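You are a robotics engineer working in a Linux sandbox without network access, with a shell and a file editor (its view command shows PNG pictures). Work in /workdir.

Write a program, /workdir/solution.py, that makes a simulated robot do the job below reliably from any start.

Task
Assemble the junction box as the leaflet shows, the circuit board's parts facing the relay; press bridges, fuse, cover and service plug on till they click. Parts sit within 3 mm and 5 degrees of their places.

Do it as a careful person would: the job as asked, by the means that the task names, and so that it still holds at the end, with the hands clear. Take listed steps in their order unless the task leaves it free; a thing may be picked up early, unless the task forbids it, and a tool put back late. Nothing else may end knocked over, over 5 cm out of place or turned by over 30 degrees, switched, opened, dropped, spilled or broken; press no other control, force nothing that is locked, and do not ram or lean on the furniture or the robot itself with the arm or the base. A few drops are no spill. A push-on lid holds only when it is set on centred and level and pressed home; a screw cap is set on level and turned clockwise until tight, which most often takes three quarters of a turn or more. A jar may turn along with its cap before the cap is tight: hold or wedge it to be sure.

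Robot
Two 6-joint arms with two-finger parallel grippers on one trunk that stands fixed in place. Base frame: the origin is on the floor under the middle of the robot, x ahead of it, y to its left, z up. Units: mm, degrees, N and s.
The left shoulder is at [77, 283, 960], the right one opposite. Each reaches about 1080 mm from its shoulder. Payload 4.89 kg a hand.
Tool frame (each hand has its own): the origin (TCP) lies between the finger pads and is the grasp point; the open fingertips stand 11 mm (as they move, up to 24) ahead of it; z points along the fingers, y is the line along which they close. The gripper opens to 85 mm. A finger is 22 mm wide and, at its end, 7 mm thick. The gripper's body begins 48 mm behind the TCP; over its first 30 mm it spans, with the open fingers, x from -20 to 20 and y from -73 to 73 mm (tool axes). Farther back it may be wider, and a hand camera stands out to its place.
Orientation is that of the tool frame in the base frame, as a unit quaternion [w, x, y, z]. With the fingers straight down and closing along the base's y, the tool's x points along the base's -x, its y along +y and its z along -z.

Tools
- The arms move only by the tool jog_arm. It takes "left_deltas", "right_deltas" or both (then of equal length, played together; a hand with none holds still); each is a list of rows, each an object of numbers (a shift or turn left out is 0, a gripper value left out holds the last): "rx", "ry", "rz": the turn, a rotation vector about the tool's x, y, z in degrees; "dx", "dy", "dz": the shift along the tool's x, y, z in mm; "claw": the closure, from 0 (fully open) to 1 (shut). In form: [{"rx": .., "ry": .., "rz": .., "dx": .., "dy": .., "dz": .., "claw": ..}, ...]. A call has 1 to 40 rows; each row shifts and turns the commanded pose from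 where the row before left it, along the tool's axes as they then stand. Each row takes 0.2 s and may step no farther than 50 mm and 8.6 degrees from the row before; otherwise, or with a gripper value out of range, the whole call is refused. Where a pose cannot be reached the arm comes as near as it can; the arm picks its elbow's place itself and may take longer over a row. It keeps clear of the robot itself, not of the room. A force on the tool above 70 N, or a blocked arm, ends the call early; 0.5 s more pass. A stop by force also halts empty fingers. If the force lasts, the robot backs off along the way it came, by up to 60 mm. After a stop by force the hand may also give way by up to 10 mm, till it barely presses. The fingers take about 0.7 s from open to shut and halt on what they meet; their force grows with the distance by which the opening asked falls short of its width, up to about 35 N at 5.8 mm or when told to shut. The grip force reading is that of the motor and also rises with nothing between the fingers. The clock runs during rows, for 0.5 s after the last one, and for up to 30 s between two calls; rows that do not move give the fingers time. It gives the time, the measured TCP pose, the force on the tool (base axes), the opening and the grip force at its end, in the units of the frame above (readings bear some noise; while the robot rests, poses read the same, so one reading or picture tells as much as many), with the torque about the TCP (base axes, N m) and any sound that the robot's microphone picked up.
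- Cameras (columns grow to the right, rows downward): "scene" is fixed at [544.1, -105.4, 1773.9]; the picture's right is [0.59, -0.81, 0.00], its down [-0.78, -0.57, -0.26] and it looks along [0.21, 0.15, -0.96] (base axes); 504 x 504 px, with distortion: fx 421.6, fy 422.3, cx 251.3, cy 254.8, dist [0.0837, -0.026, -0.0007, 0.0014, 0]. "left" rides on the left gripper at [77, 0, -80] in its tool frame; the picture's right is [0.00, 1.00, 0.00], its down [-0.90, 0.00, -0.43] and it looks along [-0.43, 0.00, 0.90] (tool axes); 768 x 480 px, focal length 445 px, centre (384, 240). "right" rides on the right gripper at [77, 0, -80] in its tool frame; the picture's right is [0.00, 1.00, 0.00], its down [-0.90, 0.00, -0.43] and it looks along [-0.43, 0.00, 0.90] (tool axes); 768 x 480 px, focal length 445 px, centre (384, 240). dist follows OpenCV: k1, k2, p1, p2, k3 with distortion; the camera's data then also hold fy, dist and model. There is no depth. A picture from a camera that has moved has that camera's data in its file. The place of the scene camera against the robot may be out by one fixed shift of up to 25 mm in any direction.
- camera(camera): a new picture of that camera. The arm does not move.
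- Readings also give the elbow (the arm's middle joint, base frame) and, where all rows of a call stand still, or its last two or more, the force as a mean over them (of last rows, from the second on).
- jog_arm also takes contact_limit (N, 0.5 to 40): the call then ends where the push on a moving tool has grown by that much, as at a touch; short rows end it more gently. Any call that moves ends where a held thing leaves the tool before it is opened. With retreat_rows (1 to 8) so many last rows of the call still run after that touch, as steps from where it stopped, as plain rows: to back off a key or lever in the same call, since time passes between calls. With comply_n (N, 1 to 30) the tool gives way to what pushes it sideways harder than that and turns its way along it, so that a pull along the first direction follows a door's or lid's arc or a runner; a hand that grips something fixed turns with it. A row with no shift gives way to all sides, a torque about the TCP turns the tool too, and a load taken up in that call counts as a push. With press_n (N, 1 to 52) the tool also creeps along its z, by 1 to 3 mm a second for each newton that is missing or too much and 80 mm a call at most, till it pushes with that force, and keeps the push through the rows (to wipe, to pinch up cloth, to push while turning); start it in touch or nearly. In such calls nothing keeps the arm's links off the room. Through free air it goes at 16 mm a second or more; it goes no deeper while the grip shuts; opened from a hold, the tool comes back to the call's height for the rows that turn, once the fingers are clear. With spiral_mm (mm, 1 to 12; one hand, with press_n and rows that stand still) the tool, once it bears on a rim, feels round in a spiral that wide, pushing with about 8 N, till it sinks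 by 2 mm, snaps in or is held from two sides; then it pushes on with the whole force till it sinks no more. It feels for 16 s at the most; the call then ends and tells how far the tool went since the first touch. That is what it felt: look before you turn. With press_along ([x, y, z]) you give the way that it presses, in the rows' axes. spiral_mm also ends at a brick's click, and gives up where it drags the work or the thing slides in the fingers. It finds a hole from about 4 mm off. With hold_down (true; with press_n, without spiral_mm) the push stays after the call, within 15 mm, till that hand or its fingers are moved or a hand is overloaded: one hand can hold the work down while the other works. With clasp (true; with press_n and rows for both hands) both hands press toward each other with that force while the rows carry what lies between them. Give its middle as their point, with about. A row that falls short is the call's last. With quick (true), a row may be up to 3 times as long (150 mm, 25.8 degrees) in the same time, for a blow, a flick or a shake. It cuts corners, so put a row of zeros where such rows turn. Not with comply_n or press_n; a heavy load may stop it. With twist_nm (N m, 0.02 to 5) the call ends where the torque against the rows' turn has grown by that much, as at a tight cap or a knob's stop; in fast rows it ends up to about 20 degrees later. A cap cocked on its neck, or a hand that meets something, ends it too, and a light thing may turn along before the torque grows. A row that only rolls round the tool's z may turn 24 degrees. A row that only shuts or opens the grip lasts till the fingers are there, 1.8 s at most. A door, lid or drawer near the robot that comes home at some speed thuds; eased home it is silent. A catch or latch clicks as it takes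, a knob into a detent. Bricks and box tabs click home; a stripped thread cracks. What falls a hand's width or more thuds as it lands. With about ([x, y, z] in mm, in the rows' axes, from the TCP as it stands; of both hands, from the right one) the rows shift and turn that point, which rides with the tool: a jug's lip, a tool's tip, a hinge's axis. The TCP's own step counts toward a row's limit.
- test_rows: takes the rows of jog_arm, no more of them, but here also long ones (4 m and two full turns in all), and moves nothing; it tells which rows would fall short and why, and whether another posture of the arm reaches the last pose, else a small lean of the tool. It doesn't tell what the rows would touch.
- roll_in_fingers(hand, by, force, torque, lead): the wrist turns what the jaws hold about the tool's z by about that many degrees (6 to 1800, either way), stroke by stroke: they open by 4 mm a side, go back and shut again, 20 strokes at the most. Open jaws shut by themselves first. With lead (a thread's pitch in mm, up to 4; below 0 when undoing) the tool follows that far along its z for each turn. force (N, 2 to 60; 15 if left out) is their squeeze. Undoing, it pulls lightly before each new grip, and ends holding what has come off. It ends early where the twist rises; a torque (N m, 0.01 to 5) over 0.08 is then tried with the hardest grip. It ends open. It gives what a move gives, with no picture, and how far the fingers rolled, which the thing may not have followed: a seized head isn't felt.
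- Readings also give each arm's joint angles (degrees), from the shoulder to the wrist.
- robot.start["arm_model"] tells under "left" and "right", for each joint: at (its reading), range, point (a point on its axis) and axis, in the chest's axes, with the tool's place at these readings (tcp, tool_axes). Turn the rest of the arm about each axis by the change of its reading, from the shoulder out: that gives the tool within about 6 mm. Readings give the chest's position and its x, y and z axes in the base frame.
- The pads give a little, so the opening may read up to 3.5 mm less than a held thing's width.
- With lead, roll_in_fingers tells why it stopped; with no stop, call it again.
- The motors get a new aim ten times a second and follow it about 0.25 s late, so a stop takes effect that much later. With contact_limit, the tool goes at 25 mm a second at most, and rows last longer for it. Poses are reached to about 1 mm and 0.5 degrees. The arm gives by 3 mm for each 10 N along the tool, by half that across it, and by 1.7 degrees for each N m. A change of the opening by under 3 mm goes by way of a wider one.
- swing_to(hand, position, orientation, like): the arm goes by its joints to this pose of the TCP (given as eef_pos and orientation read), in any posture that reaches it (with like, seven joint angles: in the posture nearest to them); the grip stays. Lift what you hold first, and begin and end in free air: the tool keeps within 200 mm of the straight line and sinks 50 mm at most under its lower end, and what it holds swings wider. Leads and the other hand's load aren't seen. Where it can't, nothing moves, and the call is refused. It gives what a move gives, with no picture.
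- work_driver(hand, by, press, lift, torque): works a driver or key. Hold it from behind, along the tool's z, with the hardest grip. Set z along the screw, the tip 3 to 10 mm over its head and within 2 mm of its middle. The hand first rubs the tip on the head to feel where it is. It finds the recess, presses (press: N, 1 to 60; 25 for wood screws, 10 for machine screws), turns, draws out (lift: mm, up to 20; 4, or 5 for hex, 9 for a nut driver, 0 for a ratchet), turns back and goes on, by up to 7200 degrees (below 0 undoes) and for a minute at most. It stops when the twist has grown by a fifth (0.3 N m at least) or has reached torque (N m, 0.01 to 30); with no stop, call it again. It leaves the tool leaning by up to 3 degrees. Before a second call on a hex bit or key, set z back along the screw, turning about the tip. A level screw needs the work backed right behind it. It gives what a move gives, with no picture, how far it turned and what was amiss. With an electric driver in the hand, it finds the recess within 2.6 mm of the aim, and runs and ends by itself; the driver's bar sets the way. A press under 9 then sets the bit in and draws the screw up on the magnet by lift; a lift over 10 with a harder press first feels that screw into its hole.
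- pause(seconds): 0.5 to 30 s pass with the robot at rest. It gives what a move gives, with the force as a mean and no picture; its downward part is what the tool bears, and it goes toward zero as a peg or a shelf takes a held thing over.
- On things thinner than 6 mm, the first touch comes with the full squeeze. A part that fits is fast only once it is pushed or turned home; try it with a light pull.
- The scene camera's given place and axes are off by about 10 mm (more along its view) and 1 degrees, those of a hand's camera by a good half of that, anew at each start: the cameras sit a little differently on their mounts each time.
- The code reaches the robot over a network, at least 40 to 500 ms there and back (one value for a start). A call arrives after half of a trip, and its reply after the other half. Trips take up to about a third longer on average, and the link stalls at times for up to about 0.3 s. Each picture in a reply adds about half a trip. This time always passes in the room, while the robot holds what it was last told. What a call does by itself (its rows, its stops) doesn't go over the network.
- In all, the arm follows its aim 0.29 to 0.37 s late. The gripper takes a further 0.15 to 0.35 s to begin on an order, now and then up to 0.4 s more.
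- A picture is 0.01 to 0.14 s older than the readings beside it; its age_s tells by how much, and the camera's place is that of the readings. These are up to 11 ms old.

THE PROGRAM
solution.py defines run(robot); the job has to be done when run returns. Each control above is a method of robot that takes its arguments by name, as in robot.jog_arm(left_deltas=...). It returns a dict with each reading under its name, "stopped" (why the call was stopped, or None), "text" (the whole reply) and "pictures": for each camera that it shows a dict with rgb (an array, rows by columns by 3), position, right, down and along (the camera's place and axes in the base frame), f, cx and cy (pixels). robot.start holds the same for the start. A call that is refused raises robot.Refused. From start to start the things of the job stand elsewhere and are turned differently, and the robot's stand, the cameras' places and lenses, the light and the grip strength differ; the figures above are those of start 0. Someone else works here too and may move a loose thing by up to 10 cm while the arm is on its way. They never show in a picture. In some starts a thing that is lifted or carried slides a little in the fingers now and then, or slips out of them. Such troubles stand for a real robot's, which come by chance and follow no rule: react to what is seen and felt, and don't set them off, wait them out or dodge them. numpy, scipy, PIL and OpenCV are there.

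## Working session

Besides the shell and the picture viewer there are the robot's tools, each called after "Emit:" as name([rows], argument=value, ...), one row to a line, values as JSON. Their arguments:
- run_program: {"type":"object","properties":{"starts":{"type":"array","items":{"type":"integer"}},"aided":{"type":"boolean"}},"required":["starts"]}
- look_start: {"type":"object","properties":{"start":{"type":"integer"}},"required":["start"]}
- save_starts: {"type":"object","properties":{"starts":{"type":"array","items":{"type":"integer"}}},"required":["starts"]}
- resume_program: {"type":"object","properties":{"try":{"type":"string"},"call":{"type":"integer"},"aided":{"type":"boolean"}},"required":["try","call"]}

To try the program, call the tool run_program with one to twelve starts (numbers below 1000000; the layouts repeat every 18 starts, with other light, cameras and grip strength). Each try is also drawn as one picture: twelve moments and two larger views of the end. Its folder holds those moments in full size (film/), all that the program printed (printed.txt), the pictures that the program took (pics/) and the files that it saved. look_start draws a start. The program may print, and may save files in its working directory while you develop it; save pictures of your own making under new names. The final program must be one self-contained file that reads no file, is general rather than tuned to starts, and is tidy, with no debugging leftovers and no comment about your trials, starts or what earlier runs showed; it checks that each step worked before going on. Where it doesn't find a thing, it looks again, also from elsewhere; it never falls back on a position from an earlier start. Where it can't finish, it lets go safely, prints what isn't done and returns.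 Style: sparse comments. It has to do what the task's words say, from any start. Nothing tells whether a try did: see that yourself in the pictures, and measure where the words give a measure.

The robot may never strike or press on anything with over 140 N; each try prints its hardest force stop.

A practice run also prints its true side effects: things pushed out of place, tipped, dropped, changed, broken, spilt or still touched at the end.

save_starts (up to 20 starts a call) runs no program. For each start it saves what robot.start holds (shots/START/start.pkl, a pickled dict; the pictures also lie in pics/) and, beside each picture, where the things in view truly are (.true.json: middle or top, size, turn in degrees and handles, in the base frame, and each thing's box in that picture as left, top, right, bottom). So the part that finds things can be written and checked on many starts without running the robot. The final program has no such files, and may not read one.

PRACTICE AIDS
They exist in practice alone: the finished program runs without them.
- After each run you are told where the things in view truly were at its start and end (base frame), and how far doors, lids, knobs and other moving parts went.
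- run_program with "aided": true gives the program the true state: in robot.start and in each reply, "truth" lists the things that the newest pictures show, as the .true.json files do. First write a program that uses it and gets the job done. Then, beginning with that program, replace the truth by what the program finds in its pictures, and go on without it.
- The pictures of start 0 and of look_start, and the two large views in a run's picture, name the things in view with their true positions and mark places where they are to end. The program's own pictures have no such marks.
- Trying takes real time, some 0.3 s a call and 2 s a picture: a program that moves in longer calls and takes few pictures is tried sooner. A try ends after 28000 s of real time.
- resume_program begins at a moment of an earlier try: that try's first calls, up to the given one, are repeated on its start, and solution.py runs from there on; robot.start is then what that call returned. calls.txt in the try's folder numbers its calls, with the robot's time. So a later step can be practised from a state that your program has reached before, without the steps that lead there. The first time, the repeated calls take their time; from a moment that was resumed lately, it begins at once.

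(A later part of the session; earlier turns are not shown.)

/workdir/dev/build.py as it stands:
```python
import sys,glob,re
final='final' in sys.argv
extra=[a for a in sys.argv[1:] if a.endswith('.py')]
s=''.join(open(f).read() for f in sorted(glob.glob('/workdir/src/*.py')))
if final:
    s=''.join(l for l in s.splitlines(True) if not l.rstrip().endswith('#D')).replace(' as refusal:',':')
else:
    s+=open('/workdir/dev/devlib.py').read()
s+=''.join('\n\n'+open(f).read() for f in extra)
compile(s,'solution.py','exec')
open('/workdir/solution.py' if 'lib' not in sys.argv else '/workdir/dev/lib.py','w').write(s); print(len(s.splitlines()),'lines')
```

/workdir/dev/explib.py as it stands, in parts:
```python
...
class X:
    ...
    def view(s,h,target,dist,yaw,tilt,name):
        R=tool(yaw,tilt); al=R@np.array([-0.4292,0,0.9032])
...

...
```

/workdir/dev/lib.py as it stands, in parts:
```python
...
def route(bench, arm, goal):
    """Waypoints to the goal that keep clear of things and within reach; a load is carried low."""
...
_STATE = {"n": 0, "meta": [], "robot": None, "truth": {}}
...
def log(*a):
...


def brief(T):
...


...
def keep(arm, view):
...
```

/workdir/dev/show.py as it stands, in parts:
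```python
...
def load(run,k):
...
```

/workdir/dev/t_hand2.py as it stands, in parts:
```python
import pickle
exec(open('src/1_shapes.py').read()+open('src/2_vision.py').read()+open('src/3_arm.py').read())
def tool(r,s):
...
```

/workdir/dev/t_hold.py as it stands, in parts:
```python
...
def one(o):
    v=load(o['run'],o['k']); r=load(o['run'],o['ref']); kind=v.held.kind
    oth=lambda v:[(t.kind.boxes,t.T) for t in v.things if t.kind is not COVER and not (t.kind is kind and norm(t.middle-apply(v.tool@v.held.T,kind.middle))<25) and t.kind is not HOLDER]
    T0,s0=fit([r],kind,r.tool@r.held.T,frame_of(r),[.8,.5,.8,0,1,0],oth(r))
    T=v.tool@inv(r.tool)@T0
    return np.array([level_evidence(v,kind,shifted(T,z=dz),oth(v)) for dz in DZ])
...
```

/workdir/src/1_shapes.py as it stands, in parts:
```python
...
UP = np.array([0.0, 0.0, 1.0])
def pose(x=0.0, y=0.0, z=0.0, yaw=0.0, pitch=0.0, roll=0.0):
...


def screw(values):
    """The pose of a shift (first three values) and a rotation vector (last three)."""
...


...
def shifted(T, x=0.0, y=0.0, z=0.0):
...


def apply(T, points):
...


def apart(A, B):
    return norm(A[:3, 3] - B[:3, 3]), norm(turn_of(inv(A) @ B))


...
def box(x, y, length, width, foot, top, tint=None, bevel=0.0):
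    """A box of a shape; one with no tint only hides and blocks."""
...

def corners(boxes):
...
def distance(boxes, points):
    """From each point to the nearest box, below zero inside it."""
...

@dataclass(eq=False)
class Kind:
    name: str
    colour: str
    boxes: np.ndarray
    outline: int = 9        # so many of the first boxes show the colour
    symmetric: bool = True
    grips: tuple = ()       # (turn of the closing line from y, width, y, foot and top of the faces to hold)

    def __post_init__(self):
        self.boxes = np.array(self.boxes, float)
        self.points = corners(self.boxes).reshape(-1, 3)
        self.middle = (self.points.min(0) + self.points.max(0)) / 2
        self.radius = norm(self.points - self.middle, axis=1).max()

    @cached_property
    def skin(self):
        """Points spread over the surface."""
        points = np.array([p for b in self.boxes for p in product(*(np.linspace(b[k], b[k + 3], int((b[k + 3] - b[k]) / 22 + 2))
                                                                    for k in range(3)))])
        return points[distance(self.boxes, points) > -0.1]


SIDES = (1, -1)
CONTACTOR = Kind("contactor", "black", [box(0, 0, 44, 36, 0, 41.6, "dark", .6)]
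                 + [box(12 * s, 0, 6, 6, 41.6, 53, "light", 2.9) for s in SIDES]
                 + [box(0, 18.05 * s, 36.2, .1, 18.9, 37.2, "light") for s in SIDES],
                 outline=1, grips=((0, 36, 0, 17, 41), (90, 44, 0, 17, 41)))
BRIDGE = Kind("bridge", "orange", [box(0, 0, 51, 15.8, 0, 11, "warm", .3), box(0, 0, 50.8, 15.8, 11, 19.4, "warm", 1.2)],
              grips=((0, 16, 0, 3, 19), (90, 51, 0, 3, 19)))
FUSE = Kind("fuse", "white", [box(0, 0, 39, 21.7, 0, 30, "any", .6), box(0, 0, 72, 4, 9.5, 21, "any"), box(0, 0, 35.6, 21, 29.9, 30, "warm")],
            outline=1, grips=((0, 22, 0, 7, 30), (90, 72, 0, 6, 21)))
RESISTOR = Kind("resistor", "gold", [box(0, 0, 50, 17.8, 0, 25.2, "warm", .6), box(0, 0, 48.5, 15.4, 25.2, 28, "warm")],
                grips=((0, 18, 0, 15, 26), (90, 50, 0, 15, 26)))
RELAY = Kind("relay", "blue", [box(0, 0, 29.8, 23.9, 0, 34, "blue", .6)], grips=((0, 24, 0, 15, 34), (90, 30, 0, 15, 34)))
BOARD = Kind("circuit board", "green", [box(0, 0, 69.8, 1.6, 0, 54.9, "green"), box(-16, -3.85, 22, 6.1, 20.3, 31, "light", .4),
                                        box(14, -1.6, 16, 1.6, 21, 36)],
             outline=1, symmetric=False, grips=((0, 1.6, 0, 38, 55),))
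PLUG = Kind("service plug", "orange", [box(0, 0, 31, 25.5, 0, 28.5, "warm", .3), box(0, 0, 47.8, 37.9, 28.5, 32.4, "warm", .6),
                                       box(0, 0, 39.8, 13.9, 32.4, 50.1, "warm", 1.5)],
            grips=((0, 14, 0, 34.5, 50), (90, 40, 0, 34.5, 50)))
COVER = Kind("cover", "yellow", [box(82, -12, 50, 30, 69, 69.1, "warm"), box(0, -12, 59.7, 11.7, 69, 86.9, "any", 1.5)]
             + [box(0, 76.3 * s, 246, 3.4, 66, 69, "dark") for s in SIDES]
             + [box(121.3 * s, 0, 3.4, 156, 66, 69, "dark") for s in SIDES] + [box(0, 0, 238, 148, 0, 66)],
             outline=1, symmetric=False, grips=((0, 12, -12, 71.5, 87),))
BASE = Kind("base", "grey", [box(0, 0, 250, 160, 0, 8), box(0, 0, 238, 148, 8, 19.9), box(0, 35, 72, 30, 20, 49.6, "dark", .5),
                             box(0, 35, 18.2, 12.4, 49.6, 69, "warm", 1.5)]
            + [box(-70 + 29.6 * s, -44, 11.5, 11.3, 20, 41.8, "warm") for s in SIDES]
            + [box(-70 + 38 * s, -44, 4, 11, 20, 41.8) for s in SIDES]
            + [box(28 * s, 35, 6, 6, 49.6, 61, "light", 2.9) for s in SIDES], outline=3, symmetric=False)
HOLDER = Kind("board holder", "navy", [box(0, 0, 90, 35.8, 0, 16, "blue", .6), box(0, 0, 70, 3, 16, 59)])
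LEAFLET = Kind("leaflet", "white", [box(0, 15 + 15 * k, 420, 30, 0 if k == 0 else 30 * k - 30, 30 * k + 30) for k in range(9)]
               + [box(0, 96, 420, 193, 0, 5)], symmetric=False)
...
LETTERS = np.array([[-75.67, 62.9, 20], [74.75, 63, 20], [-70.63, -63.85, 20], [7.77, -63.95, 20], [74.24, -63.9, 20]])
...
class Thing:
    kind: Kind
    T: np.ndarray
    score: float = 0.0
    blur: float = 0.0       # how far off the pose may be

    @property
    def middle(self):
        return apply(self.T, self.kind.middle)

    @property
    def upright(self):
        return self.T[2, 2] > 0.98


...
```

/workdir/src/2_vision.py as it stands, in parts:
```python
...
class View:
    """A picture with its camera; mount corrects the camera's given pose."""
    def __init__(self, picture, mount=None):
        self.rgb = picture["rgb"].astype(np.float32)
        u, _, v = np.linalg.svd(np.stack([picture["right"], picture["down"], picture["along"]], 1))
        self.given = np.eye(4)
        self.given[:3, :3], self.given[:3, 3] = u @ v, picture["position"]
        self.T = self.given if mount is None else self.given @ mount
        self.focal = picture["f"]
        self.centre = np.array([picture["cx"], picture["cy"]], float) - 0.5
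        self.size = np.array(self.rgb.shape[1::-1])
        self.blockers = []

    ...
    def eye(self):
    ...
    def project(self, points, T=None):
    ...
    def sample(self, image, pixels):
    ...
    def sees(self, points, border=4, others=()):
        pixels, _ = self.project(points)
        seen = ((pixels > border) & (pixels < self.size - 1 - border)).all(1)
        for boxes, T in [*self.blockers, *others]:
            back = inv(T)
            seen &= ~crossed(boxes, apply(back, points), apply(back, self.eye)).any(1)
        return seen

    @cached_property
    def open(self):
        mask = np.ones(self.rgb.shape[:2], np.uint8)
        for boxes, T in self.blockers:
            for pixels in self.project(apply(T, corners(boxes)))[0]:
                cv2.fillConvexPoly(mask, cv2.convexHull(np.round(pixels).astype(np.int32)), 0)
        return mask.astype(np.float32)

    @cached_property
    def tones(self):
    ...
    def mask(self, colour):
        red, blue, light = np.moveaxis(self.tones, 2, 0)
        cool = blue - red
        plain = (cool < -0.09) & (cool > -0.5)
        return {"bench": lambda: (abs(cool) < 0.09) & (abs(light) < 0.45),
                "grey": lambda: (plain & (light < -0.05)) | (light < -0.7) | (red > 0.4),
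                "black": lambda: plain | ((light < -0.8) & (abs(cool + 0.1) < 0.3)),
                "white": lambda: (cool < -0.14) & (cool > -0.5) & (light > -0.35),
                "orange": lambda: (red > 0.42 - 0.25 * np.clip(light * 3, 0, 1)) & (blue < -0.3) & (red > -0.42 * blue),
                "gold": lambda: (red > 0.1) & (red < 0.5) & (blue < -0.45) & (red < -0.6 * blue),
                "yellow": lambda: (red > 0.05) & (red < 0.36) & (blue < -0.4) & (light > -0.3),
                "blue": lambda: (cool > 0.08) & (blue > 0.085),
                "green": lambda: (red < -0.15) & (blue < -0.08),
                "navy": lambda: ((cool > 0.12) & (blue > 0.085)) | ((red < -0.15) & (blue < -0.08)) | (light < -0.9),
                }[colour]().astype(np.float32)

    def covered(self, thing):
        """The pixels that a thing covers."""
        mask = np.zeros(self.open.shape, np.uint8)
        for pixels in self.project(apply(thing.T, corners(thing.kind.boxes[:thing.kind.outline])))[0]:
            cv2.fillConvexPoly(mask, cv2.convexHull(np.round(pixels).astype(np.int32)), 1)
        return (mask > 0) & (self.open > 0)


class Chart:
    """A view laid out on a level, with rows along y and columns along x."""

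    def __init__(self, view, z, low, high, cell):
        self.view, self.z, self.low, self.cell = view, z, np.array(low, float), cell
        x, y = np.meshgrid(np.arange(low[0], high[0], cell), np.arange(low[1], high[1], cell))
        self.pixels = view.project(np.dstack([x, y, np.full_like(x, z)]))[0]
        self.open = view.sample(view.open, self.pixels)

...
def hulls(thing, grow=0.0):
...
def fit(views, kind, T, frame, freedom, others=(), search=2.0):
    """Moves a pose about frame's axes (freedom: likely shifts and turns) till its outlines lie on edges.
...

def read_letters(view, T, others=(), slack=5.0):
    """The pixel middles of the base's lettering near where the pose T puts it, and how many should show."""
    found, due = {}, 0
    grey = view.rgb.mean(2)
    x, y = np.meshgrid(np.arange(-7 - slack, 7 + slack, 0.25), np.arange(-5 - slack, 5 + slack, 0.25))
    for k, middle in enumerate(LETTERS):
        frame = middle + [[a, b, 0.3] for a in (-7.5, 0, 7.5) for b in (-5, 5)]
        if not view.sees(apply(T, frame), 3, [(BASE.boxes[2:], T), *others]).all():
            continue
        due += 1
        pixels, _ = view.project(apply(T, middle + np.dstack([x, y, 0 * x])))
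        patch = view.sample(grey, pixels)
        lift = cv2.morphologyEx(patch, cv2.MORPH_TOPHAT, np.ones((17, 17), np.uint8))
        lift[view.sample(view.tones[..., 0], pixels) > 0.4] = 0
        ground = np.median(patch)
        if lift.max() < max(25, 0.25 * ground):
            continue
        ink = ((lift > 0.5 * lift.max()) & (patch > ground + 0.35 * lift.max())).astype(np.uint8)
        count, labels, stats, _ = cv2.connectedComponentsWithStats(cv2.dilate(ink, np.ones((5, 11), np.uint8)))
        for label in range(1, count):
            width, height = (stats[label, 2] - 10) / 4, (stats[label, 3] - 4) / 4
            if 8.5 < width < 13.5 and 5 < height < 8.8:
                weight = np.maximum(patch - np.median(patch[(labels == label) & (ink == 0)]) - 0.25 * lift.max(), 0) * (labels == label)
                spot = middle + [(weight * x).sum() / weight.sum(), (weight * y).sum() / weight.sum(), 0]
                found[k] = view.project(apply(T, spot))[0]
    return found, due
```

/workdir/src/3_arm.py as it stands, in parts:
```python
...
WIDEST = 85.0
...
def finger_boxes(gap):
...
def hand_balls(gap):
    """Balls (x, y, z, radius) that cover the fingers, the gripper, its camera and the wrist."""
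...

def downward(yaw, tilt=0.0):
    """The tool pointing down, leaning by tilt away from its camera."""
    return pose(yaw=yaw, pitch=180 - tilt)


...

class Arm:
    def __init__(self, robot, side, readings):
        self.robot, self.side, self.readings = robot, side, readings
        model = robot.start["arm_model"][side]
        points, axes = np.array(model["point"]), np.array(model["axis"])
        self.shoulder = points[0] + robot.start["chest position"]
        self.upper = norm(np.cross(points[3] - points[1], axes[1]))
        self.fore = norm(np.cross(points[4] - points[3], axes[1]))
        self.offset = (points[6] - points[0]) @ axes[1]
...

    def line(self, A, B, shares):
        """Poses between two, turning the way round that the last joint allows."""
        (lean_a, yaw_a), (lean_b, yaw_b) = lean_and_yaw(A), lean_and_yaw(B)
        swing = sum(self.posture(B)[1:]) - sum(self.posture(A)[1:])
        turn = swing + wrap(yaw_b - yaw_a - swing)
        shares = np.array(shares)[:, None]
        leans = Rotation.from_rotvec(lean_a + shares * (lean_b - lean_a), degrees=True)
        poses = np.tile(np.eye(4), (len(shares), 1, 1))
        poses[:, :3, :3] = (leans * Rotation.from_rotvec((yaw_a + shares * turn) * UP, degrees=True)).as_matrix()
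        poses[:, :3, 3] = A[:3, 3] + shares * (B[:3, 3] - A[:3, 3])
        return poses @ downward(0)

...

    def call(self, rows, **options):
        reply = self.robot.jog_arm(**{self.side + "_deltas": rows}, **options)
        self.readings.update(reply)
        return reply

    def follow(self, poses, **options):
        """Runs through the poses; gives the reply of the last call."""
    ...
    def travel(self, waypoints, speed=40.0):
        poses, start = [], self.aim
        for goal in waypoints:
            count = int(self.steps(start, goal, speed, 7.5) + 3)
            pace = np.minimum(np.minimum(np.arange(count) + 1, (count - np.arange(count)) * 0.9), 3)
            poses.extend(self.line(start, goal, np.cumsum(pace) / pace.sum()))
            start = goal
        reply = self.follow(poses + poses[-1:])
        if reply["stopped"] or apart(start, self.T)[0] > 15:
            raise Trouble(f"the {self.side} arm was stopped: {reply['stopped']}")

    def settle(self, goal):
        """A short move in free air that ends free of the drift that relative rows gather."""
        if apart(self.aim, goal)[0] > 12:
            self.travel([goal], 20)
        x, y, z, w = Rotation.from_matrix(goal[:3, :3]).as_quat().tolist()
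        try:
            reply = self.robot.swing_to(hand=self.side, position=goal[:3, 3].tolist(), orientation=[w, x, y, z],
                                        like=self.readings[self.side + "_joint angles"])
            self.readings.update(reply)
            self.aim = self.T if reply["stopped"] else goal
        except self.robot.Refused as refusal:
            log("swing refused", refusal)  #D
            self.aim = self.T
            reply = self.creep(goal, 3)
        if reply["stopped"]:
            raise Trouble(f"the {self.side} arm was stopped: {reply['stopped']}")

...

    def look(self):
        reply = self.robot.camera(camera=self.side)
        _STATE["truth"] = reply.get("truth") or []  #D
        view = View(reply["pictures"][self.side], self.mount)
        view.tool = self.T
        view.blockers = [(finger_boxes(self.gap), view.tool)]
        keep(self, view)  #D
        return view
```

```bash
cd /workdir; sed -i 's/29.9, 30, "warm")/29.9, 30, "light")/' src/1_shapes.py; python3 dev/build.py lib; cd dev; export OMP_NUM_THREADS=1; python3 t_hold.py | grep -v '[0-9]\] $' | grep -v circ; echo NOREF; sed 's/T=v.tool@inv(r.tool)@T0/T=v.tool@v.held.T/' t_hold.py > t_hold2.py; python3 t_hold2.py | grep -v '[0-9]\] $' | awk '/BAD/{n[$3]++; e=($(NF-6)-$(NF-8)); if(e>3.5||e<-3.5)print; next} {print} END{for(k in n)print k,n[k]}'
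```

```text
1375 lines
13.3 66 relay 3 0.1 est 2.5 0.53 0.08 at0 [0.43] BAD
13.4 154 service plug 3 -7.6 est -7.0 0.84 0.34 at0 [0.] 
14.8 77 relay 1 -16.3 est -16.0 0.77 0.19 at0 [0.] 
14.8 78 relay 2 -15.5 est -16.0 0.66 0.12 at0 [0.] 
14.15 77 relay 1 -15.4 est -13.5 0.84 0.03 at0 [0.] 
14.15 78 relay 2 -14.9 est -12.5 0.73 0.18 at0 [0.] BAD
bridge best [0.2  0.59 0.91] lead [0.11 0.39 0.84] err 0.2 0.7
contactor best [0.27 0.69 0.94] lead [0.09 0.41 0.8 ] err 0.6 0.6
cover best [0.69 0.79 0.86] lead [0.31 0.39 0.5 ] err 0.3 0.6
fuse best [0.65 0.69 0.77] lead [0.34 0.39 0.52] err 0.4 0.5
relay best [0.18 0.65 0.96] lead [0.17 0.61 0.94] err 0.5 0.5
resistor best [0.51 0.55 0.65] lead [0.09 0.27 0.42] err 0.2 0.6
service plug best [0.82 0.87 0.95] lead [0.68 0.74 0.86] err 0.6 0.4
NOREF
14.8 77 relay 1 -16.3 est -17.5 0.76 0.19 at0 [0.] 
14.8 78 relay 2 -15.5 est -17.5 0.68 0.12 at0 [0.] 
bridge best [0.14 0.44 0.79] lead [0.   0.29 0.74] err 0.4 1.1
circuit board best [0.08 0.62 0.83] lead [-0.01  0.03  0.39] err -0.0 1.0
contactor best [0.23 0.66 0.85] lead [0.02 0.36 0.71] err 0.3 0.8
cover best [0.52 0.58 0.76] lead [0.13 0.26 0.37] err -0.0 0.7
fuse best [0.59 0.65 0.7 ] lead [0.21 0.36 0.5 ] err 0.1 0.8
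relay best [0.17 0.55 0.88] lead [0.17 0.53 0.87] err 0.2 0.8
resistor best [0.46 0.53 0.58] lead [0.18 0.29 0.41] err -0.3 0.9
service plug best [0.64 0.74 0.85] lead [0.4  0.56 0.72] err 0.8 0.8
relay 3
resistor 13
service 6
circuit 13
contactor 10
bridge 13
```

```bash
cd /workdir
grep -n -B6 -A3 'lost.*circuit' runs/014_start9/log.txt | cut -c1-120; grep -n camera runs/014_start9/calls.txt | sed -n 98,104p; python3 - <<'E'
import pickle
s=pickle.load(open('/workdir/shots/9/start.pkl','rb')); print(s['arm_model']['left']['range'])
E
cd dev; python3 show.py 14.9 99 100
```

```text
260-   lifted None 1.6 [-0.3  0.5  0.3]
261-      [look 98 at 576.8]
262-   hold [-0.4  0.2 -0.3  0.   0.9  0. ] share 0.4 gap 1.6 TRUE [ 0.4 -0.2  0.8] tilt 0 yaw -0
263-   at [ 768.3  208.3  871.2  -82.1   -0.1 -179.9] 0.1 [0.5 0.3 0.5]
264-      [look 99 at 579.6]
265-      [look 100 at 587.5]
266:   lost [{'name': 'green circuit board', 'centre': [759.0, 203.0, 743.0], 'size': [70.0, 8.0, 55.0], 'yaw': -66.0, '
267-      [look 101 at 590.5]
268-      [look 102 at 593.1]
269-      [look 103 at 596.1]
274:274 574.7 s camera
276:276 577.0 s camera
278:278 579.7 s camera
282:282 587.7 s camera
284:284 590.7 s camera
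286:286 593.3 s camera
288:288 596.2 s camera
[[-170.0, 170.0], [-95.0, 112.0], [0.0, 0.0], [2.0, 164.0], [-66.0, 273.0], [-170.0, 170.0], [-175.0, 175.0]]
```

View /workdir/tmp/a.png

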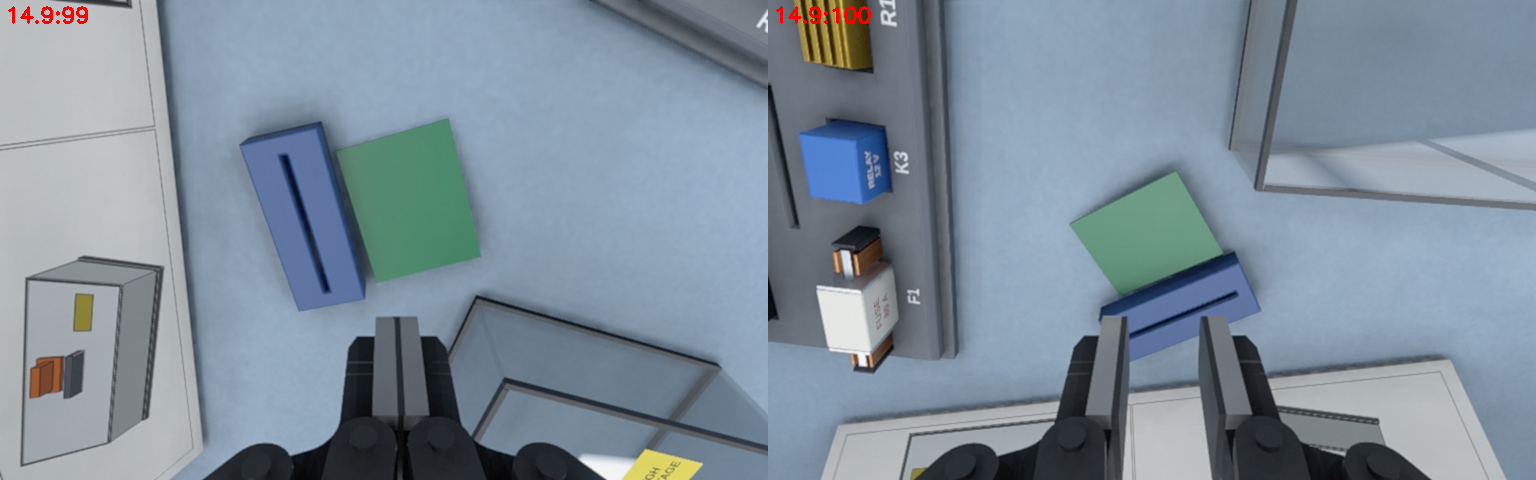

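```bash
cd /workdir; cat >> src/2_vision.py <<'E'


# ---------------------------------------------------------------- parts that lie anyhow

def strays(view, kind, known):
    """A picture that is 1 where a kind's colour shows unaccounted for, below 0 where it lacks, else 0."""
    mask = view.mask({"black": "dark", "white": "bright"}.get(kind.colour, kind.colour))
    signs = 1.6 * mask - 0.6
    for hull in (hull for thing in known for hull in hulls(thing, 1.5)):
        covered = view.fill([hull]) > 0
        if covered.any() and mask[covered].mean() > 0.4:
            signs[covered & (mask > 0)] = 0
    return signs * view.open


def spot_anyhow(views, kind, floor, at, reach, known):
    """The poses that best explain a kind's colour in pictures from several sides, best first."""
    signs = [strays(view, kind, known) for view in views]
    shape = corners(kind.boxes[:kind.outline])
    middle = (shape.min((0, 1)) + shape.max((0, 1))) / 2
    size = np.sort(np.ptp(shape.reshape(-1, 3), axis=0))[1]
    others = [(thing.kind.boxes, thing.T) for thing in known if thing.kind is not COVER]

    grid = np.stack(np.meshgrid(*(np.arange(-reach, reach, 4) + a for a in at), np.arange(4, 150, 4) + floor), -1)
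    votes = np.zeros(grid.shape[:3])
    for view, image in zip(views, signs):
        blurred = cv2.GaussianBlur(image, (0, 0), size / 4 * view.focal / norm(view.eye - [*at, floor]))
        votes += view.sample(blurred, view.project(grid)[0].reshape(len(grid), -1, 2)).reshape(votes.shape)
    centre = grid.reshape(-1, 3)[votes.argmax()]
    if votes.max() < 0.25 * len(views):
        return []

    windows = []
    for view, image in zip(views, signs):
        pixel, depth = view.project(centre)
        half = int((norm(shape - middle, axis=2).max() + 22) * view.focal / depth)
        corner = np.round(pixel) - half
        window = cv2.warpAffine(image, np.c_[np.eye(2), -corner], (2 * half,) * 2)
        windows.append((view, corner, window, inv(view.T)))
    worth = sum(np.maximum(window, 0).sum() for _, _, window, _ in windows)

    def agreement(poses):
        points = (shape.reshape(-1, 3) @ poses[:, :3, :3].transpose(0, 2, 1) + poses[:, None, :3, 3]).reshape(len(poses), -1, 8, 3)
        scores = np.zeros(len(poses))
        for view, corner, window, _ in windows:
            for k, parts in enumerate(np.round((view.project(points)[0] - corner) * 4).astype(np.int32)):
                canvas = np.zeros(window.shape, np.uint8)
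                for part in parts:
                    cv2.fillConvexPoly(canvas, cv2.convexHull(part), 1, shift=2)
                scores[k] += cv2.mean(window, canvas)[0] * cv2.countNonZero(canvas)
        return scores / worth

    def turned(T, shifts, turns):
        poses = np.tile(T, (len(turns), 1, 1))
        poses[:, :3, :3] = turns.as_matrix() @ T[:3, :3]
        poses[:, :3, 3] = apply(T, middle) + shifts - poses[:, :3, :3] @ middle
        return poses

    chance = np.random.default_rng(0)
    poses = turned(pose(*centre - middle), 0, Rotation.from_quat(chance.normal(size=(1200, 4))))
    found = []
    for T in poses[np.argsort(-agreement(poses))[:8]]:
        for spread in np.geomspace(5, 0.5, 10):
            steps = chance.normal(size=(50, 6)) * spread * (np.arange(50) > 0)[:, None] * (chance.random((50, 6)) < 0.6)
            poses = turned(T, steps[:, :3], Rotation.from_rotvec(2.5 * steps[:, 3:], degrees=True))
            scores = agreement(poses)
            T = poses[scores.argmax()]
        found.append((scores.max(), T))

    # A silhouette leaves open which way round a box lies; the edges and what bears it have to tell.
    turns = Rotation.create_group("O")
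    poses = np.concatenate([turned(T, 0, Rotation.from_matrix(T[:3, :3]) * turns * Rotation.from_matrix(T[:3, :3].T)) for _, T in found])
    scores, things = agreement(poses), []
    for score, T in sorted(zip(scores, poses), key=lambda pair: -pair[0]):
        twins = [T, T @ pose(yaw=180)] if kind.symmetric else [T]
        if score > 0.75 * scores.max() and len(things) < 12 and all(apart(twin, thing.T)[1] > 20 for twin in twins for thing in things):
            things.append(Thing(kind, T))
    for thing in things:
        for freedom in (2.0, 1.0):
            frame = thing.T @ pose(*middle)
            thing.T, share = fit(views, kind, thing.T, frame, [freedom] * 3 + [freedom * 100 / (kind.radius + 10)] * 3, others)
        skin = apply(thing.T, kind.skin)
        gap = min([skin[:, 2].min() - floor] + [distance(boxes, apply(inv(T), skin)).min() for boxes, T in others])
        thing.score = (share + agreement(thing.T[None])[0]) / 2 - 0.02 * min(max(abs(gap) - 1, 0), 5) + 0.03 * thing.T[2, 2]
    return sorted(things, key=lambda thing: -thing.score)
E
python3 - <<'E'
p='/workdir/src/2_vision.py'; s=open(p).read()
a=s.index('    def covered(self'); b=s.index('class Chart')
s=s[:a]+'''    def fill(self, hulls):
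        mask = np.zeros(self.rgb.shape[:2], np.uint8)
        for hull in hulls:
            cv2.fillConvexPoly(mask, cv2.convexHull(np.round(self.project(hull)[0]).astype(np.int32)), 1)
        return mask

    def covered(self, thing):
        """The pixels that a thing covers."""
        return self.fill(apply(thing.T, corners(thing.kind.boxes[:thing.kind.outline]))) * self.open > 0


'''+s[b:]
a=s.index('        mask = np.ones(self.rgb.shape[:2], np.uint8)'); b=s.index('    @cached_property\n    def tones')
s=s[:a]+'''        return 1 - self.fill(hull for boxes, T in self.blockers for hull in apply(T, corners(boxes))).astype(np.float32)

'''+s[b:]
s=s.replace('''                "orange": lambda''','''                "dark": lambda: (light < -0.85) & (abs(cool + 0.1) < 0.3),
                "bright": lambda: (cool < -0.14) & (cool > -0.5) & (light > -0.05),
                "orange": lambda''')
open(p,'w').write(s)
E
python3 dev/build.py lib; cd dev; export OMP_NUM_THREADS=1; python3 - <<'E'
from show import *
import time
for run,ks,at in (('14.9',(99,100,102),(760,210)),('14.8',(88,89,91),(900,260))):
    vs=[load(run,k) for k in ks]; t0=time.time()
    r=spot_anyhow(vs,BOARD,vs[0].meta['floor'],np.array(at),150,vs[0].things)
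    print(time.time()-t0)
    for t in r: print(t.middle.round(1),brief(t.T)[3:],round(t.score,3))
E
```

```text
1461 lines
3.7802276611328125
[759.3 203.7 742.8] [-66.    9.6  90.5] 0.724
[759.6 202.8 748.8] [-66.    9.6 -89.5] 0.673
[759.6 202.8 748.8] [114.   -9.6 -90.5] 0.672
[759.3 203.7 742.8] [114.   -9.6  89.5] 0.643
3.4722254276275635
[895.7 263.  743.6] [ 76.2 -12.   48.4] 0.569
[891.5 263.  748. ] [-103.7   12.   -48.3] 0.535
[895.7 263.  743.6] [-103.8   12.   131.6] 0.527
[894.  260.9 745.6] [-103.7    7.3   81.5] 0.507
[891.5 263.  748. ] [  76.2  -12.  -131.6] 0.499
[894.1 260.9 745.6] [76.3 -7.2 98.5] 0.498
[894.7 260.  751.6] [ 76.3  -7.2 -81.6] 0.483
[894.7 259.8 751.6] [-103.7    6.8  -98.2] 0.479
```

```bash
cd /workdir
python3 - <<'E'
p='src/3_arm.py'; s=open(p).read()
a=s.index('class Arm:'); b=s.index('    def line(self')
s=s[:a]+'''@dataclass
class Load:
    kind: Kind
    T: np.ndarray           # in the tool's frame
    seen: np.ndarray        # the same, as the hand's camera makes it out
    opening: float          # of the fingers, to let go of it


class Arm:
    def __init__(self, robot, side, readings):
        self.robot, self.side, self.readings = robot, side, readings
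        model = robot.start["arm_model"][side]
        points, axes = np.array(model["point"]), np.array(model["axis"])
        self.shoulder = points[0] + robot.start["chest position"]
        self.upper = norm(np.cross(points[3] - points[1], axes[1]))
        self.fore = norm(np.cross(points[4] - points[3], axes[1]))
        self.offset = (points[6] - points[0]) @ axes[1]
        self.wrist = abs((points[6] - points[5]) @ axes[5])
        self.length = (points[5] - model["tcp"]) @ UP
        self.outward = np.sign(self.shoulder[1])
        self.rest = pose(420, 480 * self.outward, 1080) @ downward(0)
        self.picture = robot.start["pictures"][side]
        self.camera = inv(self.T) @ View(self.picture).given
        self.mount = np.eye(4)
        self.aim = self.T       # the commanded pose
        self.load = None
        self.clicked = False

    @property
    def T(self):
        w, x, y, z = self.readings[self.side + "_orientation"]
        return shifted(screw([0, 0, 0, *Rotation.from_quat([x, y, z, w]).as_rotvec(degrees=True)]), *self.readings[self.side + "_eef_pos"])

    @property
    def gap(self):
        return float(np.clip(self.readings[self.side + "_finger_gap"], 0, WIDEST))

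    @property
    def holding(self):
        return bool(self.load) and self.gap > 0.7

    def joints(self, T):
        """For one tool pose or many: the wrist's first joint as seen from the shoulder, the way to it from the second, and ahead."""
        centre = T[..., :3, 3] - self.length * T[..., :3, 2] - self.shoulder
        heading = np.arctan2(centre[..., 1], centre[..., 0]) - np.arcsin(np.clip(self.offset / norm(centre[..., :2], axis=-1), -1, 1))
        ahead = np.stack([np.cos(heading), np.sin(heading), 0 * heading], -1)
        link = unit(np.cross(T[..., :3, 2], np.cross(ahead, UP)))
        return centre + self.wrist * link - self.offset * np.cross(UP, ahead), link, ahead

    def posture(self, T):
        """The distance from shoulder to wrist, the last joint's angle and the arm's heading."""
        wrist, link, ahead = self.joints(T)
        roll = np.arctan2((link * T[..., :3, 1]).sum(-1), (link * T[..., :3, 0]).sum(-1))
        return norm(wrist, axis=-1), np.degrees(roll), np.degrees(np.arctan2(ahead[..., 1], ahead[..., 0]))

    def reaches(self, T, spare=0.0):
        stretch, roll, _ = self.posture(T)
        return (230 < stretch) & (stretch < self.upper + self.fore - 6 - spare) & (abs(roll) < 172 - spare / 2)

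    def body(self, poses, gap=None):
        """Balls that cover hand, wrist and forearm at each pose: with that gap, else as the hand is, with its load."""
        poses, balls = np.asarray(poses), hand_balls(self.gap if gap is None else gap)
        if self.load and gap is None:
            balls = np.vstack([balls, np.pad(apply(self.load.T, self.load.kind.skin), ((0, 0), (0, 1)))])
        wrist, _, ahead = self.joints(poses)
        stretch, aside = norm(wrist, axis=1, keepdims=True), np.cross(UP, ahead)
        bend = np.arccos(np.clip((self.fore ** 2 + stretch ** 2 - self.upper ** 2) / (2 * self.fore * stretch), -1, 1))
        forearm = np.sin(bend) * np.cross(unit(wrist), aside) - np.cos(bend) * unit(wrist)
        links = [wrist + share * self.offset * aside for share in (0, 0.5, 1)] + [wrist + far * forearm for far in (70, 140, 210)]
        centres = np.hstack([ride(poses, balls[:, :3]), np.stack(links, 1) + self.shoulder])
        radii = np.r_[balls[:, 3], 56, 48, 52, 45, 45, 45]
        return np.dstack([centres, np.tile(radii, (len(poses), 1))])

'''+s[b:]
s=s.replace('''    def call(self, rows, **options):
        reply = self.robot.jog_arm(**{self.side + "_deltas": rows}, **options)
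        self.readings.update(reply)
        return reply
''','''    def hear(self, reply):
        self.readings.update(reply)
        self.clicked |= "snap" in str(reply.get("heard"))
        return reply

    def call(self, rows, **options):
        return self.hear(self.robot.jog_arm(**{self.side + "_deltas": rows}, **options))
''')
s=s.replace("reply = self.follow(poses + poses[-1:])","reply = self.follow(poses + 3 * [start])")
s=s.replace('''            reply = self.robot.swing_to(hand=self.side, position=goal[:3, 3].tolist(), orientation=[w, x, y, z],
                                        like=self.readings[self.side + "_joint angles"])
            self.readings.update(reply)
''','''            reply = self.hear(self.robot.swing_to(hand=self.side, position=goal[:3, 3].tolist(), orientation=[w, x, y, z],
                                                  like=self.readings[self.side + "_joint angles"]))
''')
a=s.index('    def look(self):')
s=s[:a]+'''    def view(self, T=None):
        """The last picture; with T, placed as if the tool had stood there."""
        view = View(self.picture, self.mount)
        if T is not None:
            view.T = T @ self.camera @ self.mount
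        view.tool = view.T @ inv(self.camera @ self.mount)
        view.blockers = [(finger_boxes(self.gap), view.tool)]
        return view

    def look(self):
        reply = self.robot.camera(camera=self.side)
        _STATE["truth"] = reply.get("truth") or []  #D
        self.picture = reply["pictures"][self.side]
        keep(self, self.view())  #D
        return self.view()
'''
s=s.replace('''def downward(yaw''','''HAND = Kind("hand", "black", [*finger_boxes(72), box(0, 0, 42, 148, -90, -46), box(82, 0, 56, 50, -126, -70), box(0, 0, 124, 124, -320, -100)])


def downward(yaw''')
open(p,'w').write(s)

p='src/1_shapes.py'; s=open(p).read()
s=s.replace('''def apart(A, B):''','''def ride(poses, points):
    """The points, moved by each of many poses."""
    return points @ poses[:, :3, :3].transpose(0, 2, 1) + poses[:, None, :3, 3]


def unit(vectors):
    return vectors / norm(vectors, axis=-1, keepdims=True)


def apart(A, B):''')
s=s.replace('''LEAFLET = Kind(''','''EMPTY_HOLDER = Kind("empty holder", "navy", HOLDER.boxes[:1])
LEAFLET = Kind(''')
s=s.replace('''
    @property
    def upright(self):
        return self.T[2, 2] > 0.98
''','')
s=s.replace('''        self.middle = (self.points.min(0)''','''        self.size = np.ptp(self.points, axis=0)
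        self.middle = (self.points.min(0)''')
open(p,'w').write(s)

p='src/2_vision.py'; s=open(p).read()
s=s.replace('''        self.rgb = picture["rgb"].astype(np.float32)
        u, _, v''','''        self.raw = picture["rgb"]
        u, _, v''').replace("np.array(self.rgb.shape[1::-1])","np.array(self.raw.shape[1::-1])")
s=s.replace('''    @property
    def eye(self):''','''    @cached_property
    def rgb(self):
        return self.raw.astype(np.float32)

    @property
    def eye(self):''')
a=s.index('def read_letters('); b=s.index('        pixels, _ = view.project(apply(T, middle + np.dstack')
s=s[:a]+'''def letters_due(view, T, others=()):
    """Which letters of a base at T should show."""
    frames = LETTERS[:, None] + [[x, y, 0.3] for x in (-7.5, 0, 7.5) for y in (-5, 5)]
    seen = view.sees(apply(T, frames.reshape(-1, 3)), 3, [(BASE.boxes[2:], T), *others])
    return np.flatnonzero(seen.reshape(len(LETTERS), -1).all(1))


def read_letters(view, T, others=(), slack=5.0):
    """The pixel middles of the base's lettering near where the pose T puts it."""
    found = {}
    grey = view.rgb.mean(2)
    x, y = np.meshgrid(np.arange(-7 - slack, 7 + slack, 0.25), np.arange(-5 - slack, 5 + slack, 0.25))
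    for k in letters_due(view, T, others):
        middle = LETTERS[k]
'''+s[b:]
s=s.replace("    return found, due\n",'''    return found


def base_by_letters(view, T, others, slack, spread, least):
    """The base's pose, if at least so many letters are read and agree; spread is its likely error in mm."""
    letters = read_letters(view, T, others, slack)

    def misses(x):
        pixels, depth = view.project(apply(T @ pose(x[0], x[1], 0, x[2]), LETTERS[list(letters)]))
        return (pixels - list(letters.values())) * depth[:, None] / view.focal

    while len(letters) >= least:
        x = least_squares(lambda x: np.r_[misses(x).ravel() / 0.3, x / [1, 1, 0.4] / spread], np.zeros(3)).x
        worst = norm(misses(x), axis=1)
        if worst.max() < 1.2:
            return T @ pose(x[0], x[1], 0, x[2])
        del letters[list(letters)[worst.argmax()]]
    return None


def board_way_round(views, T, others):
    """Of the four ways in which the board can fill its outline, the one that its white connector shows, if any."""
    connector = np.array(list(product((-23, -16, -9), (-6.9,), (23, 26, 29))) + list(product((-23, -16, -9), (-5.5, -3.5), (20.3, 31))))
    half = BOARD.size[2] / 2
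    found = []
    for yaw, pitch in product((0, 180), repeat=2):
        turned = T @ pose(z=half, yaw=yaw, pitch=pitch) @ pose(z=-half)
        points = apply(turned, connector)
        white = max(np.mean(view.sample(view.mask("white"), view.project(points)[0][None])[0]
                            * view.sees(points, others=[(BOARD.boxes[:1], turned), *others])) for view in views)
        found.append((white, turned))
    found.sort(key=lambda option: -option[0])
    log("   way round", [round(float(option[0]), 2) for option in found])  #D
    return found[0][1] if found[0][0] > found[1][0] + 0.12 else None
''')
a=s.index('def spot_anyhow(')
s=s[:a]+'''def stray_place(views, kind, floor, low, high, known):
    """The point between two corners where the pictures best agree on a stray patch of a kind's colour, if any."""
    size = np.sort(np.ptp(corners(kind.boxes[:kind.outline]).reshape(-1, 3), axis=0))[1]
    cell = max(4, np.max(high - low) / 200)
    grid = np.stack(np.meshgrid(*(np.arange(a, b, cell) for a, b in zip([*low, floor + 4], [*high, floor + 150]))), -1)
    votes = 0
    for view in views:
        blurred = cv2.GaussianBlur(strays(view, kind, known), (0, 0), size / 4 * view.focal / (view.eye[2] - floor))
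        votes += view.sample(blurred, view.project(grid)[0].reshape(len(grid), -1, 2))
    log("   votes", votes.max(), grid.reshape(-1, 3)[votes.argmax()])  #D
    return grid.reshape(-1, 3)[votes.argmax()] if votes.max() > 0.5 else None


class Silhouette:
    """Rates poses of a kind near a point by how much of its stray colour they cover, and how little else."""

    def __init__(self, views, kind, centre, known):
        self.points = corners(kind.boxes[:kind.outline]).reshape(-1, 3)
        self.middle = (self.points.min(0) + self.points.max(0)) / 2
        self.windows = []
        for view in views:
            pixel, depth = view.project(centre)
            half = int((norm(self.points - self.middle, axis=1).max() + 22) * view.focal / max(depth, 80))
            corner = np.round(pixel) - half
            self.windows.append((view, corner, cv2.warpAffine(strays(view, kind, known), np.c_[np.eye(2), -corner], (2 * half,) * 2)))
        self.worth = sum(np.maximum(window, 0).sum() for _, _, window in self.windows) + 1

    def rate(self, poses):
        points = ride(poses, self.points).reshape(len(poses), -1, 8, 3)
        scores = np.zeros(len(poses))
        for view, corner, window in self.windows:
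            for k, parts in enumerate(np.round((view.project(points)[0] - corner) * 4).astype(np.int32)):
                canvas = np.zeros(window.shape, np.uint8)
                for part in parts:
                    cv2.fillConvexPoly(canvas, cv2.convexHull(part), 1, shift=2)
                scores[k] += cv2.mean(window, canvas)[0] * cv2.countNonZero(canvas)
        return scores / self.worth

    def varied(self, T, turns, shifts=0.0):
        poses = np.tile(T, (len(turns), 1, 1))
        poses[:, :3, :3] = T[:3, :3] @ turns.as_matrix()
        poses[:, :3, 3] = apply(T, self.middle) + shifts - poses[:, :3, :3] @ self.middle
        return poses

    def best_poses(self, centre):
        """A random search; each pose that it ends at comes with all the quarter turns that a box has."""
        chance = np.random.default_rng(0)
        starts = self.varied(pose(*centre - self.middle), Rotation.from_quat(chance.normal(size=(1200, 4))))
        found = []
        for T in starts[np.argsort(-self.rate(starts))[:8]]:
            for spread in np.geomspace(5, 0.5, 10):
                steps = spread * chance.normal(size=(50, 6)) * (chance.random((50, 6)) < np.linspace(0, 1, 50)[:, None])
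                poses = self.varied(T, Rotation.from_rotvec(2.5 * steps[:, 3:], degrees=True), steps[:, :3])
                T = poses[self.rate(poses).argmax()]
            found.extend(self.varied(T, Rotation.create_group("O")))
        scores = self.rate(np.array(found))
        return [found[k] for k in np.argsort(-scores) if scores[k] > 0.75 * scores.max()]


def spot_anyhow(views, kind, floor, centre, known, guesses=()):
    """The likeliest pose of a part near a point, by its colour, its edges and by what can bear it."""
    silhouette = Silhouette(views, kind, centre, known)
    others = [(thing.kind.boxes, thing.T) for thing in known if thing.kind is not COVER]
    poses = []
    for T in silhouette.best_poses(centre):
        twins = [T, T @ pose(yaw=180)] if kind.symmetric else [T]
        if len(poses) < 12 and all(apart(twin, other)[1] > 20 for twin in twins for other in poses):
            poses.append(T)
    found = []
    for T in [*guesses, *poses]:
        for freedom in (2.0, 1.0):
            T, share = fit(views, kind, T, T @ pose(*silhouette.middle), [freedom] * 3 + [freedom * 100 / (kind.radius + 10)] * 3, others)
        skin = apply(T, kind.skin)
        gap = min([skin[:, 2].min() - floor] + [distance(boxes, apply(inv(other), skin)).min() for boxes, other in others])
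        cover = silhouette.rate(T[None])[0]
        found.append(Thing(kind, T, (share + cover) / 2 - 0.02 * np.clip(abs(gap) - 1, 0, 5) + 0.06 * T[2, 2]))
        log("      maybe", found[-1].middle.round(1), brief(T)[3:], "share", share, "cover", cover, "gap", gap, "score", found[-1].score)  #D
    return max(found, key=lambda thing: thing.score, default=None)
'''
open(p,'w').write(s)
E
git init -q 2>/dev/null; sed -n '/^# -* ways through the room/,/^# -* ways to hold/p' src/4_job.py | head -5; cp src/4_job.py tmp/old_job.py
```

```text
# ---------------------------------------------------------------- ways through the room

def route(bench, arm, goal):
    """Waypoints to the goal that keep clear of things and within reach; a load is carried low."""
    start, balls, margin = arm.aim, arm.balls, 18.0 if arm.held else 30.0
```

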